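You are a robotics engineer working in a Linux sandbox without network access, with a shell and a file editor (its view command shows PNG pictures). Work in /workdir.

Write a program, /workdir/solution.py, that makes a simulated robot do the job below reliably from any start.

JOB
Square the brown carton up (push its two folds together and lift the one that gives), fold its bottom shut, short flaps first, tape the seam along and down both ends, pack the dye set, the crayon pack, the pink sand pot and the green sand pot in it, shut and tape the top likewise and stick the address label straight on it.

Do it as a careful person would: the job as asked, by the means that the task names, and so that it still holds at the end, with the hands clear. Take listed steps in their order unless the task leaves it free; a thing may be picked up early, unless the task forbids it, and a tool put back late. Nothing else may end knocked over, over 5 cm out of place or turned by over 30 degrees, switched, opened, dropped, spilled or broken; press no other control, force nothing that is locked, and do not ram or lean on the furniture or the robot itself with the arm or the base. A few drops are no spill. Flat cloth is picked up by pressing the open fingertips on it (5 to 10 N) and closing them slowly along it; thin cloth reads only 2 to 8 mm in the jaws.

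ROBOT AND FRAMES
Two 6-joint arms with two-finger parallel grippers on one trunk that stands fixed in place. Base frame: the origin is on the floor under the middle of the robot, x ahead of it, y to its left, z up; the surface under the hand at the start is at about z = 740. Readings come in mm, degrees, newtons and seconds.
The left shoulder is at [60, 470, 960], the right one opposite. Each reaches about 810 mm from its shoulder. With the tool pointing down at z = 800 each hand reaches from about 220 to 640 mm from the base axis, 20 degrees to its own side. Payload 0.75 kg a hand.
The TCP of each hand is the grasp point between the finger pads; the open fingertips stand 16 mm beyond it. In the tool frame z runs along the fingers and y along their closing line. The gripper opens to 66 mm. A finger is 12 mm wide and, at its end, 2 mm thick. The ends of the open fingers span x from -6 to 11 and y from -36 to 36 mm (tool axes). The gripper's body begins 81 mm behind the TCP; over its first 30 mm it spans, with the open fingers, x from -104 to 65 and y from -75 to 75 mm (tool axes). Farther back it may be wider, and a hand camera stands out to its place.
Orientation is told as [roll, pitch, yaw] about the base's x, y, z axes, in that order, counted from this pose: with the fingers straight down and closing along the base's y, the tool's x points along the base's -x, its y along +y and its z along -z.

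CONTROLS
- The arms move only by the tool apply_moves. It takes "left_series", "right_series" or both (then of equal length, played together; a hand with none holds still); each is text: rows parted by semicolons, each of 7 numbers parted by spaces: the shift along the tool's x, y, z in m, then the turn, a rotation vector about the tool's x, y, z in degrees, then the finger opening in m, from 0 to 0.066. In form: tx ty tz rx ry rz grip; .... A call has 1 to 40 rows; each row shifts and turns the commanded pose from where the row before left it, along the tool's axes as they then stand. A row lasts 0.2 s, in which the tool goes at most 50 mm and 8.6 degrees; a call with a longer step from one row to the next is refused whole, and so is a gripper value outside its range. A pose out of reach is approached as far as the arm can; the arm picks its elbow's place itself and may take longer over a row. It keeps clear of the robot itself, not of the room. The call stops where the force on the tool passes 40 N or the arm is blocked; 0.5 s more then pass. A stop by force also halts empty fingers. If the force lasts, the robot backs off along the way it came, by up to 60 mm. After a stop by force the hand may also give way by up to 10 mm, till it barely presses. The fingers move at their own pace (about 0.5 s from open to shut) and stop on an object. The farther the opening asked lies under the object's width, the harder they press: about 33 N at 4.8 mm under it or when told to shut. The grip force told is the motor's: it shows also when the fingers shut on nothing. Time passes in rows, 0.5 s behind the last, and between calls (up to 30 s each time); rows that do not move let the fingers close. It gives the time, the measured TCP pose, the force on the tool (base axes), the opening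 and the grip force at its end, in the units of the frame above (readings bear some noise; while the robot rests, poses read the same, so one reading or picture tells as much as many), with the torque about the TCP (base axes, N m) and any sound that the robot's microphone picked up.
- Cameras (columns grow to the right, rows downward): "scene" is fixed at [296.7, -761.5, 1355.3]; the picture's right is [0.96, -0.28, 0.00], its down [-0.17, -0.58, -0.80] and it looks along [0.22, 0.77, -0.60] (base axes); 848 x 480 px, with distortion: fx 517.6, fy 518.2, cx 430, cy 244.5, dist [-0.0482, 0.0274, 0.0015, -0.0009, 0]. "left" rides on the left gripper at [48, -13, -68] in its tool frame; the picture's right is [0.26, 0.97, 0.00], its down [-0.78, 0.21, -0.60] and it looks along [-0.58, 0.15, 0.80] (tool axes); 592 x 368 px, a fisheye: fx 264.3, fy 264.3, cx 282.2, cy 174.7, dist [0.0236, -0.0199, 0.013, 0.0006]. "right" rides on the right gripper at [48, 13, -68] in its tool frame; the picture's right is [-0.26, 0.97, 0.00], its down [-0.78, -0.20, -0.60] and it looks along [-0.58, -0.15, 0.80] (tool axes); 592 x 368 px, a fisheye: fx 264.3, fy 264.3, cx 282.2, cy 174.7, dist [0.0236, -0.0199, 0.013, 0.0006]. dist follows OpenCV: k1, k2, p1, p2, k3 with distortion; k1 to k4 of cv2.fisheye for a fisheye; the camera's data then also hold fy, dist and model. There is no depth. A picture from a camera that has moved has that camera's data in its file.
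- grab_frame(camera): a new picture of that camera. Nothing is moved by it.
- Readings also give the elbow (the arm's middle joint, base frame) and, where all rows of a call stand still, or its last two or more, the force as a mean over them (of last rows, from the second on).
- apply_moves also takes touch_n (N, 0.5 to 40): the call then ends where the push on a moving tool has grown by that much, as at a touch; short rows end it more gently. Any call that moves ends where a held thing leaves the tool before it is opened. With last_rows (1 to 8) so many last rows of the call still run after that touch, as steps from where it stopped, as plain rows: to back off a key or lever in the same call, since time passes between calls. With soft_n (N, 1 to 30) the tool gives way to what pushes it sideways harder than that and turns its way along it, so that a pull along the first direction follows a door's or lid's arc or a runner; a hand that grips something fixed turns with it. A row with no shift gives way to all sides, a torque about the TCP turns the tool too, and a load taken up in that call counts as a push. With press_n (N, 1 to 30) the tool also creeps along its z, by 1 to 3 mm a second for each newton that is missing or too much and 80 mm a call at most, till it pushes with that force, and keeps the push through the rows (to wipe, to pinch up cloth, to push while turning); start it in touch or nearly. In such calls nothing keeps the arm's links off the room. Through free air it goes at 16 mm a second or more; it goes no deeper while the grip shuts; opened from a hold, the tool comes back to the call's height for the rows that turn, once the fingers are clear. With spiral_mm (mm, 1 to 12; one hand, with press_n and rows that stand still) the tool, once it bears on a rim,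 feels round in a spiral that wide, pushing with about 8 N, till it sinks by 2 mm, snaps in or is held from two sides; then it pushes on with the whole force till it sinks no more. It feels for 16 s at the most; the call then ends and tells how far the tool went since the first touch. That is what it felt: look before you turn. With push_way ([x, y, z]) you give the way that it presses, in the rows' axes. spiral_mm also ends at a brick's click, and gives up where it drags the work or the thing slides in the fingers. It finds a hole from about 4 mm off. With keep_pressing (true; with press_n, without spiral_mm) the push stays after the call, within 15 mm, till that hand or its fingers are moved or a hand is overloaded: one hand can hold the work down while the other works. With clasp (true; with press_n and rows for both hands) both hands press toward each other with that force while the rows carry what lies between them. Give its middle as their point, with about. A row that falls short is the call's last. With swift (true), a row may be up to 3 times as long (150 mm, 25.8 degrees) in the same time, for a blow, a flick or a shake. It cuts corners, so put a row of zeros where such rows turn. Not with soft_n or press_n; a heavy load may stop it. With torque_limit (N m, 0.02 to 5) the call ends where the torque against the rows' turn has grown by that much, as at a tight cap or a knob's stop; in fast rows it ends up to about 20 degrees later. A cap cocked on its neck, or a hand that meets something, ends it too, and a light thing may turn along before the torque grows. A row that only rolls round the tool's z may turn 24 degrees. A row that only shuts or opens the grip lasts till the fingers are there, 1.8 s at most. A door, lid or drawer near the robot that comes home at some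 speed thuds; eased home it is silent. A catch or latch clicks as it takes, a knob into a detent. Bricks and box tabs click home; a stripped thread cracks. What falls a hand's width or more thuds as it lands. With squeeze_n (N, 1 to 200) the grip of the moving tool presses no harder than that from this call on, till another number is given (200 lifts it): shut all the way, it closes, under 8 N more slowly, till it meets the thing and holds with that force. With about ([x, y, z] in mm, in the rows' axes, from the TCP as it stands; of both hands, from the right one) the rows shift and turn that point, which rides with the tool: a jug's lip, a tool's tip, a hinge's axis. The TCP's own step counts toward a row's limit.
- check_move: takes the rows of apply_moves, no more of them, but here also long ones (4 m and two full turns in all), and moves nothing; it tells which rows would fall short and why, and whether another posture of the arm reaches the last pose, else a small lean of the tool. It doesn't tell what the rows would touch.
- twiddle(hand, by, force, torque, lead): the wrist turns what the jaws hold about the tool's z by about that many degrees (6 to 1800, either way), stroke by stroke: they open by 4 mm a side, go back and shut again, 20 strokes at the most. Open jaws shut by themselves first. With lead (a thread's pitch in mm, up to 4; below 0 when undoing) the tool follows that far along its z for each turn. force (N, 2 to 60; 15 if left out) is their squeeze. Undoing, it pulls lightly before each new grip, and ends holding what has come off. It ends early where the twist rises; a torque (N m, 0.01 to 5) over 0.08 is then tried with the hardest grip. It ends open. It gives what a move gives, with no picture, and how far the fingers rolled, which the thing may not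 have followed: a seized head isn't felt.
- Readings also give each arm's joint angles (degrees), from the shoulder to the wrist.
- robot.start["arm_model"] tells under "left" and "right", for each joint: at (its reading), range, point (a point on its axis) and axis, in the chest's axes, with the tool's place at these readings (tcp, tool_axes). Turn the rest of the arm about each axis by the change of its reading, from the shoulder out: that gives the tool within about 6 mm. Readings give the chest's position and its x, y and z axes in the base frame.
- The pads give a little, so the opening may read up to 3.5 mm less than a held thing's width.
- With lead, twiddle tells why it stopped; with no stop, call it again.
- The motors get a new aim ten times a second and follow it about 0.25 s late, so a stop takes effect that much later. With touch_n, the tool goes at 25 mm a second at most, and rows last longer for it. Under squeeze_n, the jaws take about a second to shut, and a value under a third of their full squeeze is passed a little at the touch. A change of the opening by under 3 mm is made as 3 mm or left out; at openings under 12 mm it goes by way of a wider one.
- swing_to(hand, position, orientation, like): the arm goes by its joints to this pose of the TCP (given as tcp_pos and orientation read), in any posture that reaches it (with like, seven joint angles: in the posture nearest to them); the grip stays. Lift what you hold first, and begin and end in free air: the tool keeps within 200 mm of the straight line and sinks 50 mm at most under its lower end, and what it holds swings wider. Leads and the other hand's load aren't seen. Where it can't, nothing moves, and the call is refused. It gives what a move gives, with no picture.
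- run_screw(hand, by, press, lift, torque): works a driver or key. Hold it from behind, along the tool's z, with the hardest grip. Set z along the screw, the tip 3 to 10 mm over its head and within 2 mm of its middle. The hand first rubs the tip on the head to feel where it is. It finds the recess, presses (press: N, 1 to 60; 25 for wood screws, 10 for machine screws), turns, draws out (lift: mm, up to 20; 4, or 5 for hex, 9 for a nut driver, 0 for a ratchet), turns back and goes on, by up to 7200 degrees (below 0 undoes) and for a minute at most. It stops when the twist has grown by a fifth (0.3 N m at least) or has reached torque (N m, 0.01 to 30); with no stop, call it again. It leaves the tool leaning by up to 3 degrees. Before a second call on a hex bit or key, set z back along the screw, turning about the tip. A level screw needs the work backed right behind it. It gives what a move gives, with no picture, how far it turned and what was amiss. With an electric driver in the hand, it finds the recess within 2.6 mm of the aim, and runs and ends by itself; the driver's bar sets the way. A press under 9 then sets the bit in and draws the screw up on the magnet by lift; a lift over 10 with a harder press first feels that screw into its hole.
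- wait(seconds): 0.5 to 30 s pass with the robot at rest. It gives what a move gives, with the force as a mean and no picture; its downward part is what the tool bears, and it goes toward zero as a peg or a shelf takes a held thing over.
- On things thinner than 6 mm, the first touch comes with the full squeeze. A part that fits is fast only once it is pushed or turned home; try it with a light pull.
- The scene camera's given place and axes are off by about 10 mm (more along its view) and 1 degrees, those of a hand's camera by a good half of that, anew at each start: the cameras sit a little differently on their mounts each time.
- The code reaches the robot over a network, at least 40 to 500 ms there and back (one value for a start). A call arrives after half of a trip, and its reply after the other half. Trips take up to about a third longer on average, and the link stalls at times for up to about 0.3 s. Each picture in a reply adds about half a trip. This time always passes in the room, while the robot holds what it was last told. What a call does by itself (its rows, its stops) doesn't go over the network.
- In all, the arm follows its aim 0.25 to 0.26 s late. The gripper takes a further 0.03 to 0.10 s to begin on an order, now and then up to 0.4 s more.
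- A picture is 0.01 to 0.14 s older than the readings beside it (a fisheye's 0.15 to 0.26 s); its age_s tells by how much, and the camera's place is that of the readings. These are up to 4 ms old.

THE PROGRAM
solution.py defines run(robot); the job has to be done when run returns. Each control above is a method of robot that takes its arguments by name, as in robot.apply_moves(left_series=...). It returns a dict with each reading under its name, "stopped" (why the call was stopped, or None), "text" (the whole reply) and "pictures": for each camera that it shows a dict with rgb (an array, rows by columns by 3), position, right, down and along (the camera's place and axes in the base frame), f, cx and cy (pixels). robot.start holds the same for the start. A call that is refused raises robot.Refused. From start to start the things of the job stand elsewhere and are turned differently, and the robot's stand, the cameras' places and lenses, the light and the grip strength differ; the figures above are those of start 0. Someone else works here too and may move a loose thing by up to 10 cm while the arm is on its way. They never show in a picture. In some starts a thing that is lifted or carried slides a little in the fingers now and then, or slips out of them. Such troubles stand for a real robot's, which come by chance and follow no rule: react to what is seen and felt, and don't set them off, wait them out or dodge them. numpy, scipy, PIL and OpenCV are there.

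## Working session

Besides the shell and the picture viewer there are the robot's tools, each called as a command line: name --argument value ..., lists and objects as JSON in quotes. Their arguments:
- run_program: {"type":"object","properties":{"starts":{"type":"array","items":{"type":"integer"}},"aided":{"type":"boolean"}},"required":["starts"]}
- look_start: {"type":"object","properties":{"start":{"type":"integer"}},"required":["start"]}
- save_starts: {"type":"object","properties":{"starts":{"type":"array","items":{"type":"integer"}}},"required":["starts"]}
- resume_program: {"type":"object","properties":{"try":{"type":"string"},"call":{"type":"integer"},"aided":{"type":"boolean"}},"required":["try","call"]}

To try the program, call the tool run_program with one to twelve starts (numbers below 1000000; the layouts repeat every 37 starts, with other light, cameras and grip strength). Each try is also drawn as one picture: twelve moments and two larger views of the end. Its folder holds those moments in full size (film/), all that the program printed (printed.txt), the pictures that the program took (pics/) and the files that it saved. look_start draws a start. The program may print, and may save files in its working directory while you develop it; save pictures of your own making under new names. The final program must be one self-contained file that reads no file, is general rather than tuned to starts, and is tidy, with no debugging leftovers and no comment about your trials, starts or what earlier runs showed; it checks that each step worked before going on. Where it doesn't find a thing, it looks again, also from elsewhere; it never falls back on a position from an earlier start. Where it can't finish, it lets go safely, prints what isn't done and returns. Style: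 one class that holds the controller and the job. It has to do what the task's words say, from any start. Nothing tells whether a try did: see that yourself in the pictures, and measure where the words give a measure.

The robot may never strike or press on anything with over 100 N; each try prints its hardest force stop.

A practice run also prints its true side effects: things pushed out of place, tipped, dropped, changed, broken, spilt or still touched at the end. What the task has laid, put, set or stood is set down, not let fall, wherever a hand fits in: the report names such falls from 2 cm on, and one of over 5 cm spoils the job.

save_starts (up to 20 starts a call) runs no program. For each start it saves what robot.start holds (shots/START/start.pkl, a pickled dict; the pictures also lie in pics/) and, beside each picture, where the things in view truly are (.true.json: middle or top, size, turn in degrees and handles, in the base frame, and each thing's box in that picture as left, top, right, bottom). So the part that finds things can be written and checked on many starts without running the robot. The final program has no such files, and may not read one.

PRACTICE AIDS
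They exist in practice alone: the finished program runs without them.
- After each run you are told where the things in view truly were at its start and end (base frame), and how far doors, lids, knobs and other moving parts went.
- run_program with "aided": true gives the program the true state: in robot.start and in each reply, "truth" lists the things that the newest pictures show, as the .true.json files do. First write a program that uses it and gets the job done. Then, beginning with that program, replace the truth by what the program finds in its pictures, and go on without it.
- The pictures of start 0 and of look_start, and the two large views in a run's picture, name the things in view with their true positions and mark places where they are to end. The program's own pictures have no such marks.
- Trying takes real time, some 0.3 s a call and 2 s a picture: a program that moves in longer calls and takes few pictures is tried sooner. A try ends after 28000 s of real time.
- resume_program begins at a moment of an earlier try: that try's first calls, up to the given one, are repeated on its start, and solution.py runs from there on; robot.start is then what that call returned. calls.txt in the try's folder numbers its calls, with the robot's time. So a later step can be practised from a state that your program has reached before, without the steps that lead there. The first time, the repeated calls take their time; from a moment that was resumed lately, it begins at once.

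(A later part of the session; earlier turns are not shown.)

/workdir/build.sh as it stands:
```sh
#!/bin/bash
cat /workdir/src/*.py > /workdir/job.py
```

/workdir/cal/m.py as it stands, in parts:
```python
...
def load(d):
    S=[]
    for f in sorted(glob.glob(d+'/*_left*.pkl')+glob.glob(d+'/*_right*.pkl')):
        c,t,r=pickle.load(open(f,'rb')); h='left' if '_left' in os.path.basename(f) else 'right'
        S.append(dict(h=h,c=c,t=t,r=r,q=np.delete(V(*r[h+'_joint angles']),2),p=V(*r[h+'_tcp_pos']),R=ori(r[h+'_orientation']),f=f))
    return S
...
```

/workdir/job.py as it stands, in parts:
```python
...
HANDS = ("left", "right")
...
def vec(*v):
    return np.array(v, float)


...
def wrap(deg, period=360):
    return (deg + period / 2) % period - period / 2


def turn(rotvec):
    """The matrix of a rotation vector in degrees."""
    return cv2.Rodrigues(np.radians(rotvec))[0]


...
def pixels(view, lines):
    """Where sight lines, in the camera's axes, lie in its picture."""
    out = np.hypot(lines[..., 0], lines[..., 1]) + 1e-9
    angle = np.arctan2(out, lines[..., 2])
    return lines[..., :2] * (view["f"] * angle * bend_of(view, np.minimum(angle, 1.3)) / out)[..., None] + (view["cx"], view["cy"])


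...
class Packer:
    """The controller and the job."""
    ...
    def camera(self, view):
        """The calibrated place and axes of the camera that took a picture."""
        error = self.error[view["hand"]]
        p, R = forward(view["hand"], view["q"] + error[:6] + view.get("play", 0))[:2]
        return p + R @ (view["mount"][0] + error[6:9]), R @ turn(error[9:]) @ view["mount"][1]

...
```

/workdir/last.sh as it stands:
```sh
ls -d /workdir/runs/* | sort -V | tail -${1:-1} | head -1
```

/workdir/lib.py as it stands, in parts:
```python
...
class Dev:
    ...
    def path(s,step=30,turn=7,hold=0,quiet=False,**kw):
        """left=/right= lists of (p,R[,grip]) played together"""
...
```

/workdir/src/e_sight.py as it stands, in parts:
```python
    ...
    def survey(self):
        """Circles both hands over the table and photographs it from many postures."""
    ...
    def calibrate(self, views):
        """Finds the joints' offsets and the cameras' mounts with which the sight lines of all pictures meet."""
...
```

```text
truly, at the start (base frame, mm): brown carton middle [444.0, -247.0, 742.0], turned -67.0 degrees; dye set middle [317.0, -10.0, 756.0], turned -91.0 degrees; brown carton inside top [406.0, -263.0, 818.0], turned -67.0 degrees; crayon pack middle [439.0, -27.0, 751.0], turned 150.0 degrees; sand pot middle [367.0, 145.0, 759.0], turned -46.0 degrees; sand pot middle [286.0, 94.0, 759.0], turned -68.0 degrees; address label middle [600.0, 49.0, 815.0], turned -67.0 degrees; brown carton back bottom flap middle [422.0, -418.0, 751.0], turned to 0.0 degrees (shut 90.0, open 0.0); brown carton front bottom flap middle [365.0, -280.0, 742.0], turned to 0.0 degrees (shut 90.0, open 0.0); brown carton back wall middle [502.0, -385.0, 751.0],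 turned to 178.0 degrees (shut 90.0, open 0.0); brown carton left bottom flap middle [355.0, -246.0, 748.0], turned to 0.0 degrees (shut 90.0, open 0.0); brown carton right bottom flap middle [439.0, -449.0, 744.0], turned to -0.0 degrees (shut 90.0, open 0.0); brown carton left wall middle [431.0, -214.0, 748.0], turned to 2.0 degrees (shut 90.0, open 0.0); brown carton right wall middle [515.0, -418.0, 744.0], turned to 2.0 degrees (shut 90.0, open 0.0); brown carton back top flap middle [582.0, -352.0, 751.0], turned to 0.0 degrees (shut 90.0, open 0.0); brown carton front top flap middle [524.0, -214.0, 742.0], turned to 0.0 degrees (shut 90.0, open 0.0)
truly, at the end (base frame, mm): brown carton middle [444.0, -247.0, 742.0], turned -67.0 degrees; dye set middle [317.0, -10.0, 756.0], turned -91.0 degrees; brown carton inside top [406.0, -263.0, 818.0], turned -67.0 degrees; crayon pack middle [439.0, -27.0, 751.0], turned 150.0 degrees; sand pot middle [367.0, 145.0, 759.0], turned -46.0 degrees; sand pot middle [286.0, 94.0, 759.0], turned -68.0 degrees; address label middle [600.0, 49.0, 815.0], turned -67.0 degrees; brown carton back bottom flap middle [422.0, -418.0, 751.0], turned to 0.0 degrees (shut 90.0, open 0.0); brown carton right bottom flap middle [439.0, -449.0, 744.0], turned to -0.0 degrees (shut 90.0, open 0.0); brown carton back wall middle [502.0, -385.0, 751.0], turned to 178.0 degrees (shut 90.0, open 0.0); brown carton right wall middle [515.0, -418.0, 744.0], turned to 2.0 degrees (shut 90.0, open 0.0); brown carton front bottom flap middle [365.0, -280.0, 742.0], turned to 0.0 degrees (shut 90.0, open 0.0); brown carton left bottom flap middle [355.0, -246.0, 748.0], turned to 0.0 degrees (shut 90.0, open 0.0); brown carton back top flap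 middle [582.0, -352.0, 751.0], turned to 0.0 degrees (shut 90.0, open 0.0); brown carton left wall middle [431.0, -214.0, 748.0], turned to 2.0 degrees (shut 90.0, open 0.0); brown carton right top flap middle [592.0, -386.0, 744.0], turned to -0.0 degrees (shut 90.0, open 0.0)
truly, parts that move: brown carton back bottom flap turns from 90 (shut) to 0 (open) degrees: 0 at the start, 0 to 0 on the way, 0 at the end; brown carton front bottom flap turns from 90 (shut) to 0 (open) degrees: 0 at the start, 0 to 0 on the way, 0 at the end; brown carton back wall turns from 90 (shut) to 0 (open) degrees: 178 at the start, 178 to 178 on the way, 178 at the end; brown carton left bottom flap turns from 90 (shut) to 0 (open) degrees: 0 at the start, 0 to 0 on the way, 0 at the end; brown carton right bottom flap turns from 90 (shut) to 0 (open) degrees: -0 at the start, -0 to -0 on the way, -0 at the end; brown carton left wall turns from 90 (shut) to 0 (open) degrees: 2 at the start, 2 to 2 on the way, 2 at the end; brown carton right wall turns from 90 (shut) to 0 (open) degrees: 2 at the start, 2 to 2 on the way, 2 at the end; brown carton back top flap turns from 90 (shut) to 0 (open) degrees: 0 at the start, 0 to 0 on the way, 0 at the end

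start 4: the program ran to its end; ended at 34 s after 27 calls; force stops 0; side effects: none; picture: runs/077_start4/film.png
truly, at the start (base frame, mm): brown carton middle [419.0, -223.0, 742.0], turned 13.0 degrees; dye set middle [533.0, 214.0, 756.0], turned -175.0 degrees; brown carton inside top [428.0, -264.0, 818.0], turned 13.0 degrees; crayon pack middle [338.0, 11.0, 751.0], turned -124.0 degrees; sand pot middle [448.0, 107.0, 759.0], turned 71.0 degrees; sand pot middle [368.0, 147.0, 759.0], turned 85.0 degrees; address label middle [544.0, 37.0, 815.0], turned -79.0 degrees; brown carton left wall middle [385.0, -231.0, 748.0], turned to 2.0 degrees (shut 90.0, open 0.0); brown carton left top flap middle [367.0, -150.0, 748.0], turned to 0.0 degrees (shut 90.0, open 0.0); brown carton front top flap middle [400.0, -139.0, 742.0], turned to 0.0 degrees (shut 90.0, open 0.0); brown carton left bottom flap middle [403.0, -311.0, 748.0], turned to 0.0 degrees (shut 90.0, open 0.0); brown carton front bottom flap middle [438.0, -307.0, 742.0], turned to 0.0 degrees (shut 90.0, open 0.0); label feeder middle [569.0, 42.0, 777.0], turned -79.0 degrees; brown carton back wall middle [565.0, -190.0, 751.0], turned to 178.0 degrees (shut 90.0, open 0.0); brown carton back top flap middle [546.0, -106.0, 751.0], turned to 0.0 degrees (shut 90.0, open 0.0); brown carton back bottom flap middle [584.0, -274.0, 751.0], turned to 0.0 degrees (shut 90.0, open 0.0)
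truly, at the end (base frame, mm): brown carton middle [419.0, -223.0, 742.0], turned 13.0 degrees; dye set middle [533.0, 214.0, 756.0], turned -175.0 degrees; brown carton inside top [428.0, -264.0, 818.0], turned 13.0 degrees; crayon pack middle [338.0, 11.0, 751.0], turned -124.0 degrees; sand pot middle [448.0, 107.0, 759.0], turned 71.0 degrees; sand pot middle [368.0, 147.0, 759.0], turned 85.0 degrees; address label middle [544.0, 37.0, 815.0], turned -79.0 degrees; brown carton left bottom flap middle [403.0, -311.0, 748.0], turned to 0.0 degrees (shut 90.0, open 0.0); label feeder middle [569.0, 42.0, 777.0], turned -79.0 degrees; brown carton front bottom flap middle [438.0, -307.0, 742.0], turned to 0.0 degrees (shut 90.0, open 0.0); red tape gun middle [444.0, -596.0, 769.0], turned 10.0 degrees; brown carton left wall middle [385.0, -231.0, 748.0], turned to 2.0 degrees (shut 90.0, open 0.0); brown carton back bottom flap middle [584.0, -274.0, 751.0], turned to 0.0 degrees (shut 90.0, open 0.0); brown carton back top flap middle [546.0, -106.0, 751.0], turned to 0.0 degrees (shut 90.0, open 0.0); brown carton front top flap middle [400.0, -139.0, 742.0], turned to 0.0 degrees (shut 90.0, open 0.0); brown carton left top flap middle [367.0, -150.0, 748.0], turned to 0.0 degrees (shut 90.0, open 0.0)
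truly, parts that move: brown carton left wall turns from 90 (shut) to 0 (open) degrees: 2 at the start, 2 to 2 on the way, 2 at the end; brown carton left top flap turns from 90 (shut) to 0 (open) degrees: 0 at the start, 0 to 0 on the way, 0 at the end; brown carton front top flap turns from 90 (shut) to 0 (open) degrees: 0 at the start, 0 to 0 on the way, 0 at the end; brown carton left bottom flap turns from 90 (shut) to 0 (open) degrees: 0 at the start, 0 to 0 on the way, 0 at the end; brown carton front bottom flap turns from 90 (shut) to 0 (open) degrees: 0 at the start, 0 to 0 on the way, 0 at the end; brown carton back wall turns from 90 (shut) to 0 (open) degrees: 178 at the start, 178 to 178 on the way, 178 at the end; brown carton back top flap turns from 90 (shut) to 0 (open) degrees: 0 at the start, 0 to 0 on the way, 0 at the end; brown carton back bottom flap turns from 90 (shut) to 0 (open) degrees: 0 at the start, 0 to 0 on the way, 0 at the end

start 5: the program ran to its end; ended at 43 s after 27 calls; force stops 0; side effects: none; picture: runs/077_start5/film.png
truly, at the start (base frame, mm): brown carton middle [480.0, -150.0, 742.0], turned -113.0 degrees; dye set middle [445.0, 104.0, 756.0], turned -112.0 degrees; brown carton inside top [441.0, -134.0, 818.0], turned -113.0 degrees; crayon pack middle [461.0, 228.0, 751.0], turned 71.0 degrees; sand pot middle [372.0, 226.0, 759.0], turned 120.0 degrees; sand pot middle [431.0, 346.0, 759.0], turned -105.0 degrees; address label middle [634.0, 144.0, 815.0], turned -117.0 degrees; brown carton front bottom flap middle [400.0, -116.0, 742.0], turned to 0.0 degrees (shut 90.0, open 0.0); brown carton left bottom flap middle [418.0, -86.0, 748.0], turned to 0.0 degrees (shut 90.0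, open 0.0); brown carton back bottom flap middle [341.0, -254.0, 751.0], turned to 0.0 degrees (shut 90.0, open 0.0); brown carton left wall middle [494.0, -118.0, 748.0], turned to 2.0 degrees (shut 90.0, open 0.0); brown carton back wall middle [420.0, -288.0, 751.0], turned to 178.0 degrees (shut 90.0, open 0.0); brown carton left top flap middle [569.0, -151.0, 748.0], turned to 0.0 degrees (shut 90.0, open 0.0); brown carton front top flap middle [559.0, -185.0, 742.0], turned to 0.0 degrees (shut 90.0, open 0.0); brown carton back top flap middle [500.0, -322.0, 751.0], turned to 0.0 degrees (shut 90.0, open 0.0); label feeder middle [657.0, 132.0, 777.0], turned -117.0 degrees
truly, at the end (base frame, mm): brown carton middle [480.0, -150.0, 742.0], turned -113.0 degrees; dye set middle [445.0, 104.0, 756.0], turned -112.0 degrees; brown carton inside top [441.0, -134.0, 818.0], turned -113.0 degrees; crayon pack middle [461.0, 228.0, 751.0], turned 71.0 degrees; sand pot middle [372.0, 226.0, 759.0], turned 120.0 degrees; sand pot middle [431.0, 346.0, 759.0], turned -105.0 degrees; address label middle [634.0, 144.0, 815.0], turned -117.0 degrees; red tape gun middle [494.0, -496.0, 769.0], turned 10.0 degrees; brown carton back wall middle [420.0, -288.0, 751.0], turned to 178.0 degrees (shut 90.0, open 0.0); brown carton back top flap middle [500.0, -322.0, 751.0], turned to 0.0 degrees (shut 90.0, open 0.0); brown carton back bottom flap middle [341.0, -254.0, 751.0], turned to 0.0 degrees (shut 90.0, open 0.0); brown carton left bottom flap middle [418.0, -86.0, 748.0], turned to 0.0 degrees (shut 90.0, open 0.0); label feeder middle [657.0, 132.0, 777.0], turned -117.0 degrees; brown carton front bottom flap middle [400.0, -116.0, 742.0], turned to 0.0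 degrees (shut 90.0, open 0.0); brown carton left wall middle [494.0, -118.0, 748.0], turned to 2.0 degrees (shut 90.0, open 0.0); brown carton front top flap middle [559.0, -185.0, 742.0], turned to 0.0 degrees (shut 90.0, open 0.0)
truly, parts that move: brown carton front bottom flap turns from 90 (shut) to 0 (open) degrees: 0 at the start, 0 to 0 on the way, 0 at the end; brown carton left bottom flap turns from 90 (shut) to 0 (open) degrees: 0 at the start, 0 to 0 on the way, 0 at the end; brown carton back bottom flap turns from 90 (shut) to 0 (open) degrees: 0 at the start, 0 to 0 on the way, 0 at the end; brown carton left wall turns from 90 (shut) to 0 (open) degrees: 2 at the start, 2 to 2 on the way, 2 at the end; brown carton back wall turns from 90 (shut) to 0 (open) degrees: 178 at the start, 178 to 178 on the way, 178 at the end; brown carton left top flap turns from 90 (shut) to 0 (open) degrees: 0 at the start, 0 to 0 on the way, 0 at the end; brown carton front top flap turns from 90 (shut) to 0 (open) degrees: 0 at the start, 0 to 0 on the way, 0 at the end; brown carton back top flap turns from 90 (shut) to 0 (open) degrees: 0 at the start, 0 to 0 on the way, 0 at the end

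start 6: the program ran to its end; ended at 47 s after 27 calls; force stops 0; side effects: none; picture: runs/077_start6/film.png
truly, at the start (base frame, mm): brown carton middle [478.0, -139.0, 742.0], turned -80.0 degrees; dye set middle [471.0, 307.0, 756.0], turned 132.0 degrees; brown carton inside top [437.0, -146.0, 818.0], turned -80.0 degrees; crayon pack middle [353.0, 101.0, 751.0], turned 8.0 degrees; sand pot middle [354.0, 189.0, 759.0], turned -13.0 degrees; sand pot middle [494.0, 72.0, 759.0], turned -82.0 degrees; address label middle [642.0, 158.0, 815.0], turned -104.0 degrees; brown carton left bottom flap middle [391.0, -118.0, 748.0], turned to 0.0 degrees (shut 90.0, open 0.0); brown carton front bottom flap middle [393.0, -154.0, 742.0], turned to 0.0 degrees (shut 90.0, open 0.0); brown carton left wall middle [472.0, -104.0, 748.0], turned to 2.0 degrees (shut 90.0, open 0.0); brown carton back bottom flap middle [419.0, -301.0, 751.0], turned to 0.0 degrees (shut 90.0, open 0.0); brown carton left top flap middle [553.0, -90.0, 748.0], turned to 0.0 degrees (shut 90.0, open 0.0); brown carton front top flap middle [563.0, -124.0, 742.0], turned to 0.0 degrees (shut 90.0, open 0.0); brown carton back wall middle [504.0, -286.0, 751.0], turned to 178.0 degrees (shut 90.0, open 0.0); brown carton right bottom flap middle [429.0, -335.0, 744.0], turned to -0.0 degrees (shut 90.0, open 0.0); brown carton right wall middle [511.0, -321.0, 744.0], turned to 2.0 degrees (shut 90.0, open 0.0)
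truly, at the end (base frame, mm): brown carton middle [478.0, -139.0, 742.0], turned -80.0 degrees; dye set middle [471.0, 307.0, 756.0], turned 132.0 degrees; brown carton inside top [437.0, -146.0, 818.0], turned -80.0 degrees; crayon pack middle [353.0, 101.0, 751.0], turned 8.0 degrees; sand pot middle [354.0, 189.0, 759.0], turned -13.0 degrees; sand pot middle [494.0, 72.0, 759.0], turned -82.0 degrees; address label middle [642.0, 158.0, 815.0], turned -104.0 degrees; brown carton right bottom flap middle [429.0, -335.0, 744.0], turned to -0.0 degrees (shut 90.0, open 0.0); brown carton back bottom flap middle [419.0, -301.0, 751.0], turned to 0.0 degrees (shut 90.0, open 0.0); red tape gun middle [494.0, -546.0, 769.0], turned 10.0 degrees; brown carton back wall middle [504.0, -286.0, 751.0], turned to 178.0 degrees (shut 90.0, open 0.0); brown carton back top flap middle [589.0, -271.0, 751.0], turned to 0.0 degrees (shut 90.0, open 0.0); brown carton left wall middle [472.0, -104.0, 748.0], turned to 2.0 degrees (shut 90.0, open 0.0); brown carton left bottom flap middle [391.0, -118.0, 748.0], turned to 0.0 degrees (shut 90.0, open 0.0); label feeder middle [667.0, 152.0, 777.0], turned -104.0 degrees; brown carton left top flap middle [553.0, -90.0, 748.0], turned to 0.0 degrees (shut 90.0, open 0.0)
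truly, parts that move: brown carton left bottom flap turns from 90 (shut) to 0 (open) degrees: 0 at the start, 0 to 0 on the way, 0 at the end; brown carton front bottom flap turns from 90 (shut) to 0 (open) degrees: 0 at the start, 0 to 0 on the way, 0 at the end; brown carton left wall turns from 90 (shut) to 0 (open) degrees: 2 at the start, 2 to 2 on the way, 2 at the end; brown carton back bottom flap turns from 90 (shut) to 0 (open) degrees: 0 at the start, 0 to 0 on the way, 0 at the end; brown carton left top flap turns from 90 (shut) to 0 (open) degrees: 0 at the start, 0 to 0 on the way, 0 at the end; brown carton front top flap turns from 90 (shut) to 0 (open) degrees: 0 at the start, 0 to 0 on the way, 0 at the end; brown carton back wall turns from 90 (shut) to 0 (open) degrees: 178 at the start, 178 to 178 on the way, 178 at the end; brown carton right bottom flap turns from 90 (shut) to 0 (open) degrees: -0 at the start, -0 to -0 on the way, -0 at the end

start 7: the program ran to its end; ended at 44 s after 27 calls; force stops 0; side effects: none; picture: runs/077_start7/film.png
truly, at the start (base frame, mm): brown carton middle [365.0, 30.0, 742.0], turned -54.0 degrees; dye set middle [311.0, 353.0, 756.0], turned -177.0 degrees; brown carton inside top [331.0, 5.0, 818.0], turned -54.0 degrees; crayon pack middle [444.0, 246.0, 751.0], turned -174.0 degrees; sand pot middle [318.0, 256.0, 759.0], turned 157.0 degrees; sand pot middle [479.0, 351.0, 759.0], turned -52.0 degrees; address label middle [563.0, 171.0, 815.0], turned -92.0 degrees; brown carton left bottom flap middle [277.0, 10.0, 748.0], turned to 0.0 degrees (shut 90.0, open 0.0); brown carton front bottom flap middle [295.0, -20.0, 742.0], turned to 0.0 degrees (shut 90.0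, open 0.0); brown carton left wall middle [345.0, 58.0, 748.0], turned to 2.0 degrees (shut 90.0, open 0.0); brown carton back bottom flap middle [382.0, -142.0, 751.0], turned to 0.0 degrees (shut 90.0, open 0.0); label feeder middle [589.0, 170.0, 777.0], turned -92.0 degrees; brown carton back wall middle [452.0, -92.0, 751.0], turned to 178.0 degrees (shut 90.0, open 0.0); brown carton left top flap middle [412.0, 106.0, 748.0], turned to 0.0 degrees (shut 90.0, open 0.0); brown carton right bottom flap middle [406.0, -169.0, 744.0], turned to -0.0 degrees (shut 90.0, open 0.0); brown carton front top flap middle [435.0, 80.0, 742.0], turned to 0.0 degrees (shut 90.0, open 0.0)
truly, at the end (base frame, mm): dye set middle [311.0, 353.0, 756.0], turned -177.0 degrees; brown carton inside top [331.0, 5.0, 818.0], turned -54.0 degrees; crayon pack middle [444.0, 246.0, 751.0], turned -174.0 degrees; sand pot middle [318.0, 256.0, 759.0], turned 157.0 degrees; sand pot middle [479.0, 351.0, 759.0], turned -52.0 degrees; address label middle [563.0, 171.0, 815.0], turned -92.0 degrees; red tape gun middle [444.0, -446.0, 769.0], turned 10.0 degrees; brown carton left top flap middle [412.0, 106.0, 748.0], turned to 0.0 degrees (shut 90.0, open 0.0); brown carton front top flap middle [435.0, 80.0, 742.0], turned to 0.0 degrees (shut 90.0, open 0.0); brown carton left wall middle [345.0, 58.0, 748.0], turned to 2.0 degrees (shut 90.0, open 0.0); label feeder middle [589.0, 170.0, 777.0], turned -92.0 degrees; brown carton left bottom flap middle [277.0, 10.0, 748.0], turned to 0.0 degrees (shut 90.0, open 0.0); brown carton front bottom flap middle [295.0, -20.0, 742.0], turned to 0.0 degrees (shut 90.0, open 0.0); brown carton back top flap middle [522.0, -42.0, 751.0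], turned to 0.0 degrees (shut 90.0, open 0.0); brown carton back wall middle [452.0, -92.0, 751.0], turned to 178.0 degrees (shut 90.0, open 0.0); brown carton right top flap middle [540.0, -73.0, 744.0], turned to -0.0 degrees (shut 90.0, open 0.0)
truly, parts that move: brown carton left bottom flap turns from 90 (shut) to 0 (open) degrees: 0 at the start, 0 to 0 on the way, 0 at the end; brown carton front bottom flap turns from 90 (shut) to 0 (open) degrees: 0 at the start, 0 to 0 on the way, 0 at the end; brown carton left wall turns from 90 (shut) to 0 (open) degrees: 2 at the start, 2 to 2 on the way, 2 at the end; brown carton back bottom flap turns from 90 (shut) to 0 (open) degrees: 0 at the start, 0 to 0 on the way, 0 at the end; brown carton back wall turns from 90 (shut) to 0 (open) degrees: 178 at the start, 178 to 178 on the way, 178 at the end; brown carton left top flap turns from 90 (shut) to 0 (open) degrees: 0 at the start, 0 to 0 on the way, 0 at the end; brown carton right bottom flap turns from 90 (shut) to 0 (open) degrees: -0 at the start, -0 to -0 on the way, -0 at the end; brown carton front top flap turns from 90 (shut) to 0 (open) degrees: 0 at the start, 0 to 0 on the way, 0 at the end

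start 8: the program ran to its end; ended at 38 s after 27 calls; force stops 0; side effects: none; picture: runs/077_start8/film.png
truly, at the start (base frame, mm): brown carton middle [410.0, -125.0, 742.0], turned -90.0 degrees; dye set middle [307.0, 108.0, 756.0], turned -90.0 degrees; brown carton inside top [368.0, -125.0, 818.0], turned -90.0 degrees; crayon pack middle [401.0, 52.0, 751.0], turned 14.0 degrees; sand pot middle [334.0, 235.0, 759.0], turned 51.0 degrees; sand pot middle [442.0, 179.0, 759.0], turned -70.0 degrees; address label middle [555.0, 140.0, 815.0], turned -90.0 degrees; brown carton left bottom flap middle [328.0, -90.0, 748.0], turned to 0.0 degrees (shut 90.0, open 0.0); brown carton front bottom flap middle [324.0, -125.0, 742.0], turned to 0.0 degrees (shut 90.0, open 0.0); brown carton left wall middle [410.0, -90.0, 748.0], turned to 2.0 degrees (shut 90.0, open 0.0); brown carton back bottom flap middle [324.0, -275.0, 751.0], turned to 0.0 degrees (shut 90.0, open 0.0); brown carton back wall middle [410.0, -275.0, 751.0], turned to 178.0 degrees (shut 90.0, open 0.0); brown carton left top flap middle [492.0, -90.0, 748.0], turned to 0.0 degrees (shut 90.0, open 0.0); brown carton right bottom flap middle [328.0, -310.0, 744.0], turned to -0.0 degrees (shut 90.0, open 0.0); brown carton front top flap middle [496.0, -125.0, 742.0], turned to 0.0 degrees (shut 90.0, open 0.0); label feeder middle [581.0, 140.0, 777.0], turned -90.0 degrees
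truly, at the end (base frame, mm): brown carton middle [410.0, -125.0, 742.0], turned -90.0 degrees; dye set middle [307.0, 108.0, 756.0], turned -90.0 degrees; brown carton inside top [368.0, -125.0, 818.0], turned -90.0 degrees; crayon pack middle [401.0, 52.0, 751.0], turned 14.0 degrees; sand pot middle [334.0, 235.0, 759.0], turned 51.0 degrees; sand pot middle [442.0, 179.0, 759.0], turned -70.0 degrees; address label middle [555.0, 140.0, 815.0], turned -90.0 degrees; red tape gun middle [444.0, -546.0, 769.0], turned 10.0 degrees; brown carton right wall middle [410.0, -310.0, 744.0], turned to 2.0 degrees (shut 90.0, open 0.0); brown carton back wall middle [410.0, -275.0, 751.0], turned to 178.0 degrees (shut 90.0, open 0.0); brown carton right bottom flap middle [328.0, -310.0, 744.0], turned to -0.0 degrees (shut 90.0, open 0.0); label feeder middle [581.0, 140.0, 777.0], turned -90.0 degrees; brown carton back bottom flap middle [324.0, -275.0, 751.0], turned to 0.0 degrees (shut 90.0, open 0.0); brown carton back top flap middle [496.0, -275.0, 751.0], turned to 0.0 degrees (shut 90.0, open 0.0); brown carton left wall middle [410.0, -90.0, 748.0], turned to 2.0 degrees (shut 90.0, open 0.0); brown carton left bottom flap middle [328.0, -90.0, 748.0], turned to 0.0 degrees (shut 90.0, open 0.0)
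truly, parts that move: brown carton left bottom flap turns from 90 (shut) to 0 (open) degrees: 0 at the start, 0 to 0 on the way, 0 at the end; brown carton front bottom flap turns from 90 (shut) to 0 (open) degrees: 0 at the start, 0 to 0 on the way, 0 at the end; brown carton left wall turns from 90 (shut) to 0 (open) degrees: 2 at the start, 2 to 2 on the way, 2 at the end; brown carton back bottom flap turns from 90 (shut) to 0 (open) degrees: 0 at the start, 0 to 0 on the way, 0 at the end; brown carton back wall turns from 90 (shut) to 0 (open) degrees: 178 at the start, 178 to 178 on the way, 178 at the end; brown carton left top flap turns from 90 (shut) to 0 (open) degrees: 0 at the start, 0 to 0 on the way, 0 at the end; brown carton right bottom flap turns from 90 (shut) to 0 (open) degrees: -0 at the start, -0 to -0 on the way, -0 at the end; brown carton front top flap turns from 90 (shut) to 0 (open) degrees: 0 at the start, 0 to 0 on the way, 0 at the end

start 9: the program ran to its end; ended at 40 s after 27 calls; force stops 0; side effects: none; picture: runs/077_start9/film.png
truly, at the start (base frame, mm): brown carton middle [437.0, -64.0, 742.0], turned -93.0 degrees; dye set middle [321.0, 134.0, 756.0], turned 102.0 degrees; brown carton inside top [395.0, -62.0, 818.0], turned -93.0 degrees; crayon pack middle [460.0, 193.0, 751.0], turned 107.0 degrees; sand pot middle [335.0, 304.0, 759.0], turned -78.0 degrees; sand pot middle [422.0, 339.0, 759.0], turned -13.0 degrees; address label middle [611.0, 151.0, 815.0], turned -103.0 degrees; brown carton left bottom flap middle [356.0, -25.0, 748.0], turned to 0.0 degrees (shut 90.0, open 0.0); brown carton front bottom flap middle [351.0, -60.0, 742.0], turned to 0.0 degrees (shut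 90.0, open 0.0); brown carton left wall middle [439.0, -29.0, 748.0], turned to 2.0 degrees (shut 90.0, open 0.0); brown carton back bottom flap middle [343.0, -209.0, 751.0], turned to 0.0 degrees (shut 90.0, open 0.0); brown carton left top flap middle [521.0, -33.0, 748.0], turned to 0.0 degrees (shut 90.0, open 0.0); brown carton back wall middle [429.0, -214.0, 751.0], turned to 178.0 degrees (shut 90.0, open 0.0); brown carton front top flap middle [523.0, -69.0, 742.0], turned to 0.0 degrees (shut 90.0, open 0.0); brown carton right bottom flap middle [345.0, -245.0, 744.0], turned to -0.0 degrees (shut 90.0, open 0.0); brown carton right wall middle [427.0, -249.0, 744.0], turned to 2.0 degrees (shut 90.0, open 0.0)
truly, at the end (base frame, mm): dye set middle [321.0, 134.0, 756.0], turned 102.0 degrees; brown carton inside top [395.0, -62.0, 818.0], turned -93.0 degrees; crayon pack middle [460.0, 193.0, 751.0], turned 107.0 degrees; sand pot middle [335.0, 304.0, 759.0], turned -78.0 degrees; sand pot middle [422.0, 339.0, 759.0], turned -13.0 degrees; address label middle [611.0, 151.0, 815.0], turned -103.0 degrees; red tape gun middle [444.0, -496.0, 769.0], turned 10.0 degrees; brown carton left wall middle [439.0, -29.0, 748.0], turned to 2.0 degrees (shut 90.0, open 0.0); brown carton left bottom flap middle [356.0, -25.0, 748.0], turned to 0.0 degrees (shut 90.0, open 0.0); brown carton right wall middle [427.0, -249.0, 744.0], turned to 2.0 degrees (shut 90.0, open 0.0); brown carton right bottom flap middle [345.0, -245.0, 744.0], turned to -0.0 degrees (shut 90.0, open 0.0); brown carton left top flap middle [521.0, -33.0, 748.0], turned to 0.0 degrees (shut 90.0, open 0.0); brown carton front bottom flap middle [351.0, -60.0, 742.0], turned to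 0.0 degrees (shut 90.0, open 0.0); brown carton back wall middle [429.0, -214.0, 751.0], turned to 178.0 degrees (shut 90.0, open 0.0); brown carton right top flap middle [510.0, -253.0, 744.0], turned to -0.0 degrees (shut 90.0, open 0.0); label feeder middle [637.0, 145.0, 777.0], turned -103.0 degrees
truly, parts that move: brown carton left bottom flap turns from 90 (shut) to 0 (open) degrees: 0 at the start, 0 to 0 on the way, 0 at the end; brown carton front bottom flap turns from 90 (shut) to 0 (open) degrees: 0 at the start, 0 to 0 on the way, 0 at the end; brown carton left wall turns from 90 (shut) to 0 (open) degrees: 2 at the start, 2 to 2 on the way, 2 at the end; brown carton back bottom flap turns from 90 (shut) to 0 (open) degrees: 0 at the start, 0 to 0 on the way, 0 at the end; brown carton left top flap turns from 90 (shut) to 0 (open) degrees: 0 at the start, 0 to 0 on the way, 0 at the end; brown carton back wall turns from 90 (shut) to 0 (open) degrees: 178 at the start, 178 to 178 on the way, 178 at the end; brown carton front top flap turns from 90 (shut) to 0 (open) degrees: 0 at the start, 0 to 0 on the way, 0 at the end; brown carton right bottom flap turns from 90 (shut) to 0 (open) degrees: -0 at the start, -0 to -0 on the way, -0 at the end

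start 10: the program ran to its end; ended at 34 s after 27 calls; force stops 0; side effects: none; picture: runs/077_start10/film.png
truly, at the start (base frame, mm): brown carton middle [346.0, -218.0, 742.0], turned -89.0 degrees; dye set middle [237.0, 104.0, 756.0], turned 91.0 degrees; brown carton inside top [304.0, -219.0, 818.0], turned -89.0 degrees; crayon pack middle [348.0, 289.0, 751.0], turned 154.0 degrees; sand pot middle [359.0, 71.0, 759.0], turned -28.0 degrees; sand pot middle [421.0, 173.0, 759.0], turned 160.0 degrees; address label middle [535.0, 58.0, 815.0], turned -63.0 degrees; brown carton left top flap middle [428.0, -182.0, 748.0], turned to 0.0 degrees (shut 90.0, open 0.0); brown carton left wall middle [346.0, -183.0, 748.0], turned to 2.0 degrees (shut 90.0, open 0.0); brown carton front top flap middle [433.0, -217.0, 742.0], turned to 0.0 degrees (shut 90.0, open 0.0); brown carton back top flap middle [435.0, -367.0, 751.0], turned to 0.0 degrees (shut 90.0, open 0.0); brown carton left bottom flap middle [264.0, -184.0, 748.0], turned to 0.0 degrees (shut 90.0, open 0.0); brown carton back wall middle [348.0, -368.0, 751.0], turned to 178.0 degrees (shut 90.0, open 0.0); brown carton front bottom flap middle [260.0, -219.0, 742.0], turned to 0.0 degrees (shut 90.0, open 0.0); brown carton right top flap middle [431.0, -402.0, 744.0], turned to -0.0 degrees (shut 90.0, open 0.0); brown carton right wall middle [349.0, -403.0, 744.0], turned to 2.0 degrees (shut 90.0, open 0.0)
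truly, at the end (base frame, mm): brown carton middle [346.0, -218.0, 742.0], turned -89.0 degrees; dye set middle [237.0, 104.0, 756.0], turned 91.0 degrees; brown carton inside top [304.0, -219.0, 818.0], turned -89.0 degrees; crayon pack middle [348.0, 289.0, 751.0], turned 154.0 degrees; sand pot middle [359.0, 71.0, 759.0], turned -28.0 degrees; sand pot middle [421.0, 173.0, 759.0], turned 160.0 degrees; address label middle [535.0, 58.0, 815.0], turned -63.0 degrees; brown carton back top flap middle [435.0, -367.0, 751.0], turned to 0.0 degrees (shut 90.0, open 0.0); brown carton right top flap middle [431.0, -402.0, 744.0], turned to -0.0 degrees (shut 90.0, open 0.0); brown carton back wall middle [348.0, -368.0, 751.0], turned to 178.0 degrees (shut 90.0, open 0.0); label feeder middle [558.0, 70.0, 777.0], turned -63.0 degrees; brown carton right wall middle [349.0, -403.0, 744.0], turned to 2.0 degrees (shut 90.0, open 0.0); brown carton back bottom flap middle [262.0, -369.0, 751.0], turned to 0.0 degrees (shut 90.0, open 0.0); red tape gun middle [394.0, -596.0, 769.0], turned 10.0 degrees; brown carton right bottom flap middle [266.0, -404.0, 744.0], turned to -0.0 degrees (shut 90.0, open 0.0); brown carton front top flap middle [433.0, -217.0, 742.0], turned to 0.0 degrees (shut 90.0, open 0.0)
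truly, parts that move: brown carton left top flap turns from 90 (shut) to 0 (open) degrees: 0 at the start, 0 to 0 on the way, 0 at the end; brown carton left wall turns from 90 (shut) to 0 (open) degrees: 2 at the start, 2 to 2 on the way, 2 at the end; brown carton front top flap turns from 90 (shut) to 0 (open) degrees: 0 at the start, 0 to 0 on the way, 0 at the end; brown carton back top flap turns from 90 (shut) to 0 (open) degrees: 0 at the start, 0 to 0 on the way, 0 at the end; brown carton left bottom flap turns from 90 (shut) to 0 (open) degrees: 0 at the start, 0 to 0 on the way, 0 at the end; brown carton back wall turns from 90 (shut) to 0 (open) degrees: 178 at the start, 178 to 178 on the way, 178 at the end; brown carton front bottom flap turns from 90 (shut) to 0 (open) degrees: 0 at the start, 0 to 0 on the way, 0 at the end; brown carton right top flap turns from 90 (shut) to 0 (open) degrees: -0 at the start, -0 to -0 on the way, -0 at the end

start 11: the program ran to its end; ended at 39 s after 27 calls; force stops 0; side effects: none; picture: runs/077_start11/film.png
truly, at the start (base frame, mm): brown carton middle [334.0, -193.0, 742.0], turned -57.0 degrees; dye set middle [315.0, 146.0, 756.0], turned 168.0 degrees; brown carton inside top [299.0, -216.0, 818.0], turned -57.0 degrees; crayon pack middle [511.0, 9.0, 751.0], turned -126.0 degrees; sand pot middle [311.0, 269.0, 759.0], turned 51.0 degrees; sand pot middle [278.0, 30.0, 759.0], turned 115.0 degrees; address label middle [442.0, 181.0, 815.0], turned -83.0 degrees; brown carton back wall middle [416.0, -318.0, 751.0], turned to 178.0 degrees (shut 90.0, open 0.0); brown carton back top flap middle [488.0, -271.0, 751.0], turned to 0.0 degrees (shut 90.0, open 0.0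); brown carton back bottom flap middle [344.0, -365.0, 751.0], turned to 0.0 degrees (shut 90.0, open 0.0); label feeder middle [467.0, 184.0, 777.0], turned -83.0 degrees; brown carton left wall middle [314.0, -163.0, 748.0], turned to 2.0 degrees (shut 90.0, open 0.0); brown carton front top flap middle [406.0, -145.0, 742.0], turned to 0.0 degrees (shut 90.0, open 0.0); brown carton front bottom flap middle [262.0, -240.0, 742.0], turned to 0.0 degrees (shut 90.0, open 0.0); brown carton left top flap middle [383.0, -118.0, 748.0], turned to 0.0 degrees (shut 90.0, open 0.0); brown carton left bottom flap middle [246.0, -208.0, 748.0], turned to 0.0 degrees (shut 90.0, open 0.0)
truly, at the end (base frame, mm): brown carton middle [334.0, -193.0, 742.0], turned -57.0 degrees; dye set middle [315.0, 146.0, 756.0], turned 168.0 degrees; brown carton inside top [299.0, -216.0, 818.0], turned -57.0 degrees; crayon pack middle [511.0, 9.0, 751.0], turned -126.0 degrees; sand pot middle [311.0, 269.0, 759.0], turned 51.0 degrees; sand pot middle [278.0, 30.0, 759.0], turned 115.0 degrees; address label middle [442.0, 181.0, 815.0], turned -83.0 degrees; label feeder middle [467.0, 184.0, 777.0], turned -83.0 degrees; brown carton back bottom flap middle [344.0, -365.0, 751.0], turned to 0.0 degrees (shut 90.0, open 0.0); brown carton back wall middle [416.0, -318.0, 751.0], turned to 178.0 degrees (shut 90.0, open 0.0); red tape gun middle [394.0, -596.0, 769.0], turned 10.0 degrees; brown carton back top flap middle [488.0, -271.0, 751.0], turned to 0.0 degrees (shut 90.0, open 0.0); brown carton left top flap middle [383.0, -118.0, 748.0], turned to 0.0 degrees (shut 90.0, open 0.0); brown carton front bottom flap middle [262.0, -240.0, 742.0], turned to 0.0 degrees (shut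 90.0, open 0.0); brown carton front top flap middle [406.0, -145.0, 742.0], turned to 0.0 degrees (shut 90.0, open 0.0); brown carton left bottom flap middle [246.0, -208.0, 748.0], turned to 0.0 degrees (shut 90.0, open 0.0)
truly, parts that move: brown carton back wall turns from 90 (shut) to 0 (open) degrees: 178 at the start, 178 to 178 on the way, 178 at the end; brown carton back top flap turns from 90 (shut) to 0 (open) degrees: 0 at the start, 0 to 0 on the way, 0 at the end; brown carton back bottom flap turns from 90 (shut) to 0 (open) degrees: 0 at the start, 0 to 0 on the way, 0 at the end; brown carton left wall turns from 90 (shut) to 0 (open) degrees: 2 at the start, 2 to 2 on the way, 2 at the end; brown carton front top flap turns from 90 (shut) to 0 (open) degrees: 0 at the start, 0 to 0 on the way, 0 at the end; brown carton front bottom flap turns from 90 (shut) to 0 (open) degrees: 0 at the start, 0 to 0 on the way, 0 at the end; brown carton left top flap turns from 90 (shut) to 0 (open) degrees: 0 at the start, 0 to 0 on the way, 0 at the end; brown carton left bottom flap turns from 90 (shut) to 0 (open) degrees: 0 at the start, 0 to 0 on the way, 0 at the end
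```

```bash
cd /workdir; ls runs | tail -12 | tr '\n' ' '; for d in $(bash last.sh 12) $(ls -d runs/*_start9 | tail -1); do tail -3 $d/log.txt | cut -c1-330; done
```

```text
077_start0 077_start1 077_start10 077_start11 077_start2 077_start3 077_start4 077_start5 077_start6 077_start7 077_start8 077_start9 [22|34] survey:439 l 360,60,944 e 0,0,-1 g66 F9 r 359,-440,945 e -1,0,-0 g66 F3  
[25|40] survey:439 l 410,101,1035 e 0,-0,-0 g66 F10 r 409,-398,1036 e -0,1,1 g66 F5  
{'left': array([ 0.1,  0.2,  0. , -2. ,  0.9, -0.8,  2.2, -1.4, -0.2,  0.2, -0. ,  0. ]), 'right': array([ 1.9,  0.3,  0.1, -4.7, -1.6, -0.4, -3.7, -1.6, 10.5,  0. , -0.2, -0. ])} 1.739798939
[22|33] survey:439 l 362,61,946 e 2,1,1 g66 F9 r 359,-439,945 e -1,1,0 g66 F3  
[25|39] survey:439 l 410,101,1035 e 0,0,0 g66 F8 r 410,-398,1036 e 0,1,1 g66 F5  
{'left': array([ 1.3,  0.4, -0.4, -2.8, -1.9,  0.5,  1.4,  2.7,  1.1,  0.3, -0. , -0. ]), 'right': array([ 0.4,  0.2, -0.3, -1.9, -0.7,  2.4,  8.4,  1. , -6.1,  0.4, -0. ,  0.1])} 2.0625979690000005
```

```bash
cd /workdir
python3 - <<'E'
import cv2,numpy as np,pickle
V,T=pickle.load(open('runs/077_start5/survey.pkl','rb'))
ims=[cv2.resize(v['rgb'][...,::-1],None,fx=.7,fy=.7,interpolation=cv2.INTER_AREA) for v in V[0::2]+V[1::2]]
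cv2.imwrite('v/a.png',np.vstack([np.hstack(ims[k:k+4]) for k in (0,4,8,12)]))
print(V[0].keys(),V[0]['f'],V[0]['fy'])
E
```

```text
dict_keys(['position', 'right', 'down', 'along', 'f', 'cx', 'cy', 'fy', 'dist', 'model', 'age_s', 'rgb', 'hand', 'q', 'opening', 'mount']) 264.3 264.3
```

View /workdir/v/a.png

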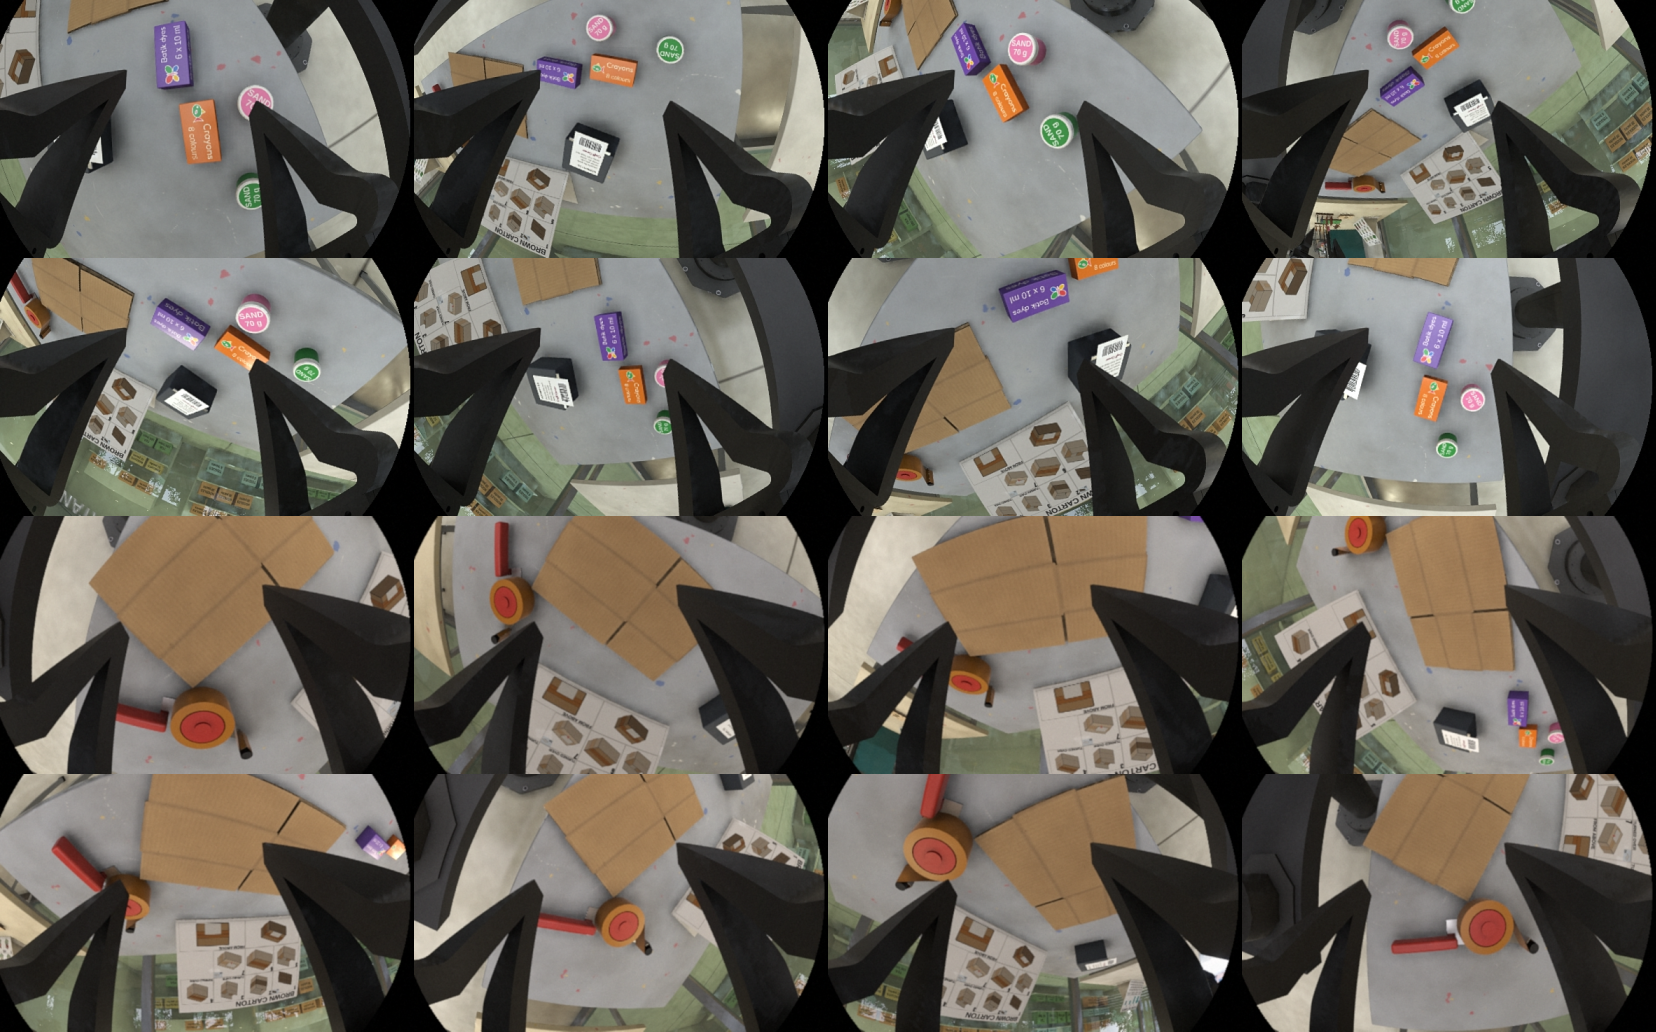

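```bash
cd /workdir; cat > vis.py <<'E'
import sys,os,glob; os.environ['DRY']='1'; sys.path.insert(0,'/workdir'); os.system('bash /workdir/build.sh')
from dev import *
class R0: start=pickle.load(open('/workdir/shots/9/start.pkl','rb'))
def surveyed(d):
    f=d+'/cal.pk'; s=Packer(R0)
    if os.path.exists(f): V,T,s.error=pickle.load(open(f,'rb'))
    else:
        V,T=pickle.load(open(d+'/survey.pkl','rb')); s.calibrate(V); pickle.dump((V,T,s.error),open(f,'wb'))
    return s,V,T
def proj(s,v,P):
    o,A=s.camera(v); return pixels(v,(P-o)@A)
def sample(s,v,P):
    uv=proj(s,v,P); ok=(uv>2).all(1)&(uv<(589,365)).all(1)&(np.hypot(*(uv-(v['cx'],v['cy'])).T)<280); uv=uv[ok].round().astype(int); return v['rgb'][uv[:,1],uv[:,0]]
E
cat > /tmp/t.py <<'E'
from vis import *
rng=np.random.default_rng(0); S={}
for i in range(12):
    s,V,T=surveyed(f'runs/077_start{i}'); out=[]
    def top(n,dims,z,off=(0,0)):
        t=T[n]; return vec(*t['centre'][:2],z)+np.c_[rng.uniform(-.5,.5,(60,2))*dims+off,np.zeros(60)]@turn(t['yaw']*Z).T
    G=np.stack(np.meshgrid(np.arange(330,560,12.),np.arange(-600,320,12.),[740.]),-1).reshape(-1,3)
    for h in HANDS:
        W=[v for v in V if v['hand']==h]; C=np.vstack([sample(s,v,G) for v in W]).astype(float); sat=np.ptp(C,axis=1)/(C.max(1)+1); grey=np.median(C[(sat<.25)&(C.max(1)>70)],0); out.append(grey)
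        for n,P in dict(table=G,dye=top('dye set',(90,40),772),crayon=top('crayon pack',(80,40),762),carton=top('brown carton',(300,200),750,(75,0)),p0=top('sand pot 0',(26,26),778),p1=top('sand pot 1',(26,26),778),label=top('address label',(66,100),815),handle=top('red tape gun',(90,10),785,(-93,-17)),hub=top('red tape gun',(40,40),796,(30,7.5)),roll=top('red tape gun',(8,20),795,(77,7.5))).items():
            C=np.vstack([sample(s,v,P) for v in W])/grey; C=C[C.max(1)>.5]
            if len(C)<20: continue
            H=cv2.cvtColor(np.float32(C[None]),cv2.COLOR_RGB2HSV)[0]; H[:,0]=wrap(H[:,0]-120)+120
            if n in('p0','p1'): n='green' if np.median(H[H[:,1]>.2,0])>60 and np.median(H[H[:,1]>.2,0])<200 else 'pink'
            if n not in('table','label'): H=H[H[:,1]>.15]
            elif n=='table': H=H[H[:,1]<.15]
            S.setdefault(n,[]).append(H)
    print(i,*out,end=' | ')
np.set_printoptions(precision=2)
print()
for n,L in S.items():
    H=np.vstack(L); m=np.array([np.median(h,0) for h in L]); print(n,*[f"\n   {k} pct {np.percentile(H[:,j],(2,10,30,50,70,90,98))} med {m[:,j].min():.2f}..{m[:,j].max():.2f}" for j,k in enumerate('HSV')])
E
PYTHONPATH=. python3 /tmp/t.py
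```

```text
Traceback (most recent call last):
  File "/tmp/t.py", line 1, in <module>
    from vis import *
  File "/workdir/vis.py", line 2, in <module>
    from dev import *
  File "/workdir/dev.py", line 4, in <module>
    from job import *
  File "/workdir/job.py", line 6, in <module>
    import cv2
ModuleNotFoundError: No module named 'cv2'
```

```bash
cd /workdir; echo $PYTHONPATH; cp /tmp/t.py t.py; python3 t.py
```

```text
0 [125. 121. 118.] [139. 140. 137.] | 1 [162. 162. 178.] [144. 141. 146.] | 2 [152. 148. 147.] [154. 151. 149.] | 3 [140. 135. 130.] [161. 158. 153.] | 4 [163. 159. 167.] [177. 172. 175.] | 5 [145. 149. 150.] [143. 139. 137.] | 6 [151. 159. 166.] [159. 160. 162.] | 7 [159. 149. 142.] [158. 150. 148.] | 8 [142. 143. 142.] [155. 148. 144.] | 9 [154. 148. 143.] [158. 152. 147.] | 10 [146. 143. 140.] [162. 151. 147.] | 11 [164. 160. 161.] [144. 149. 150.] | 
table 
   H pct [-48.15   0.    54.99 159.75 210.84 252.66 285.58] med 48.35..211.68 
   S pct [0.   0.01 0.01 0.01 0.02 0.03 0.09] med 0.01..0.02 
   V pct [0.6  0.8  0.95 1.01 1.06 1.12 1.31] med 1.01..1.01
dye 
   H pct [-19.23 227.71 264.12 265.68 267.29 270.66 277.49] med 263.30..268.31 
   S pct [0.16 0.21 0.3  0.36 0.43 0.51 0.55] med 0.29..0.47 
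   V pct [0.86 0.99 1.07 1.14 1.23 1.39 1.56] med 0.92..1.30
crayon 
   H pct [ 19.72  21.21  24.11  25.39  26.4   31.99 117.39] med 21.68..29.82 
   S pct [0.25 0.39 0.53 0.61 0.72 0.81 0.85] med 0.49..0.72 
   V pct [1.05 1.33 1.44 1.5  1.55 1.63 1.74] med 1.34..1.59
carton 
   H pct [30.62 31.58 32.37 32.86 33.38 34.22 35.12] med 31.85..34.35 
   S pct [0.39 0.41 0.42 0.43 0.43 0.44 0.45] med 0.42..0.44 
   V pct [0.87 0.95 1.01 1.04 1.07 1.12 1.16] med 0.99..1.09
pink 
   H pct [-27.48 -25.13 -23.18 -22.12 -20.67 -17.99 -15.1 ] med -27.50..-19.59 
   S pct [0.17 0.21 0.27 0.33 0.38 0.42 0.44] med 0.27..0.39 
   V pct [1.3  1.4  1.47 1.52 1.57 1.66 1.75] med 1.34..1.63
green 
   H pct [112.22 117.02 120.28 122.23 123.56 125.37 126.6 ] med 119.19..124.38 
   S pct [0.17 0.22 0.28 0.35 0.45 0.52 0.55] med 0.27..0.44 
   V pct [0.84 0.91 0.98 1.07 1.21 1.36 1.5 ] med 0.97..1.20
label 
   H pct [  0.81  26.59  41.39  51.19  67.47 145.12 198.78] med 36.11..143.59 
   S pct [0.01 0.02 0.03 0.03 0.04 0.06 0.09] med 0.02..0.07 
   V pct [0.81 1.1  1.42 1.54 1.6  1.69 1.77] med 1.44..1.63
handle 
   H pct [0.76 1.7  2.43 2.95 3.45 4.22 5.32] med 1.60..6.10 
   S pct [0.22 0.38 0.51 0.56 0.61 0.66 0.7 ] med 0.20..0.62 
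   V pct [0.79 0.99 1.12 1.17 1.22 1.29 1.34] med 0.90..1.28
hub 
   H pct [ 1.72  2.73  3.69  4.43  5.23  7.87 15.31] med 3.23..10.26 
   S pct [0.55 0.6  0.63 0.66 0.68 0.72 0.84] med 0.63..0.70 
   V pct [0.71 0.94 1.08 1.13 1.18 1.25 1.31] med 1.07..1.23
roll 
   H pct [ 4.03 11.57 24.7  29.27 30.49 31.56 32.27] med 10.47..31.53 
   S pct [0.38 0.51 0.6  0.65 0.7  0.74 0.82] med 0.50..0.72 
   V pct [0.75 0.96 1.07 1.12 1.17 1.23 1.3 ] med 1.05..1.19
```

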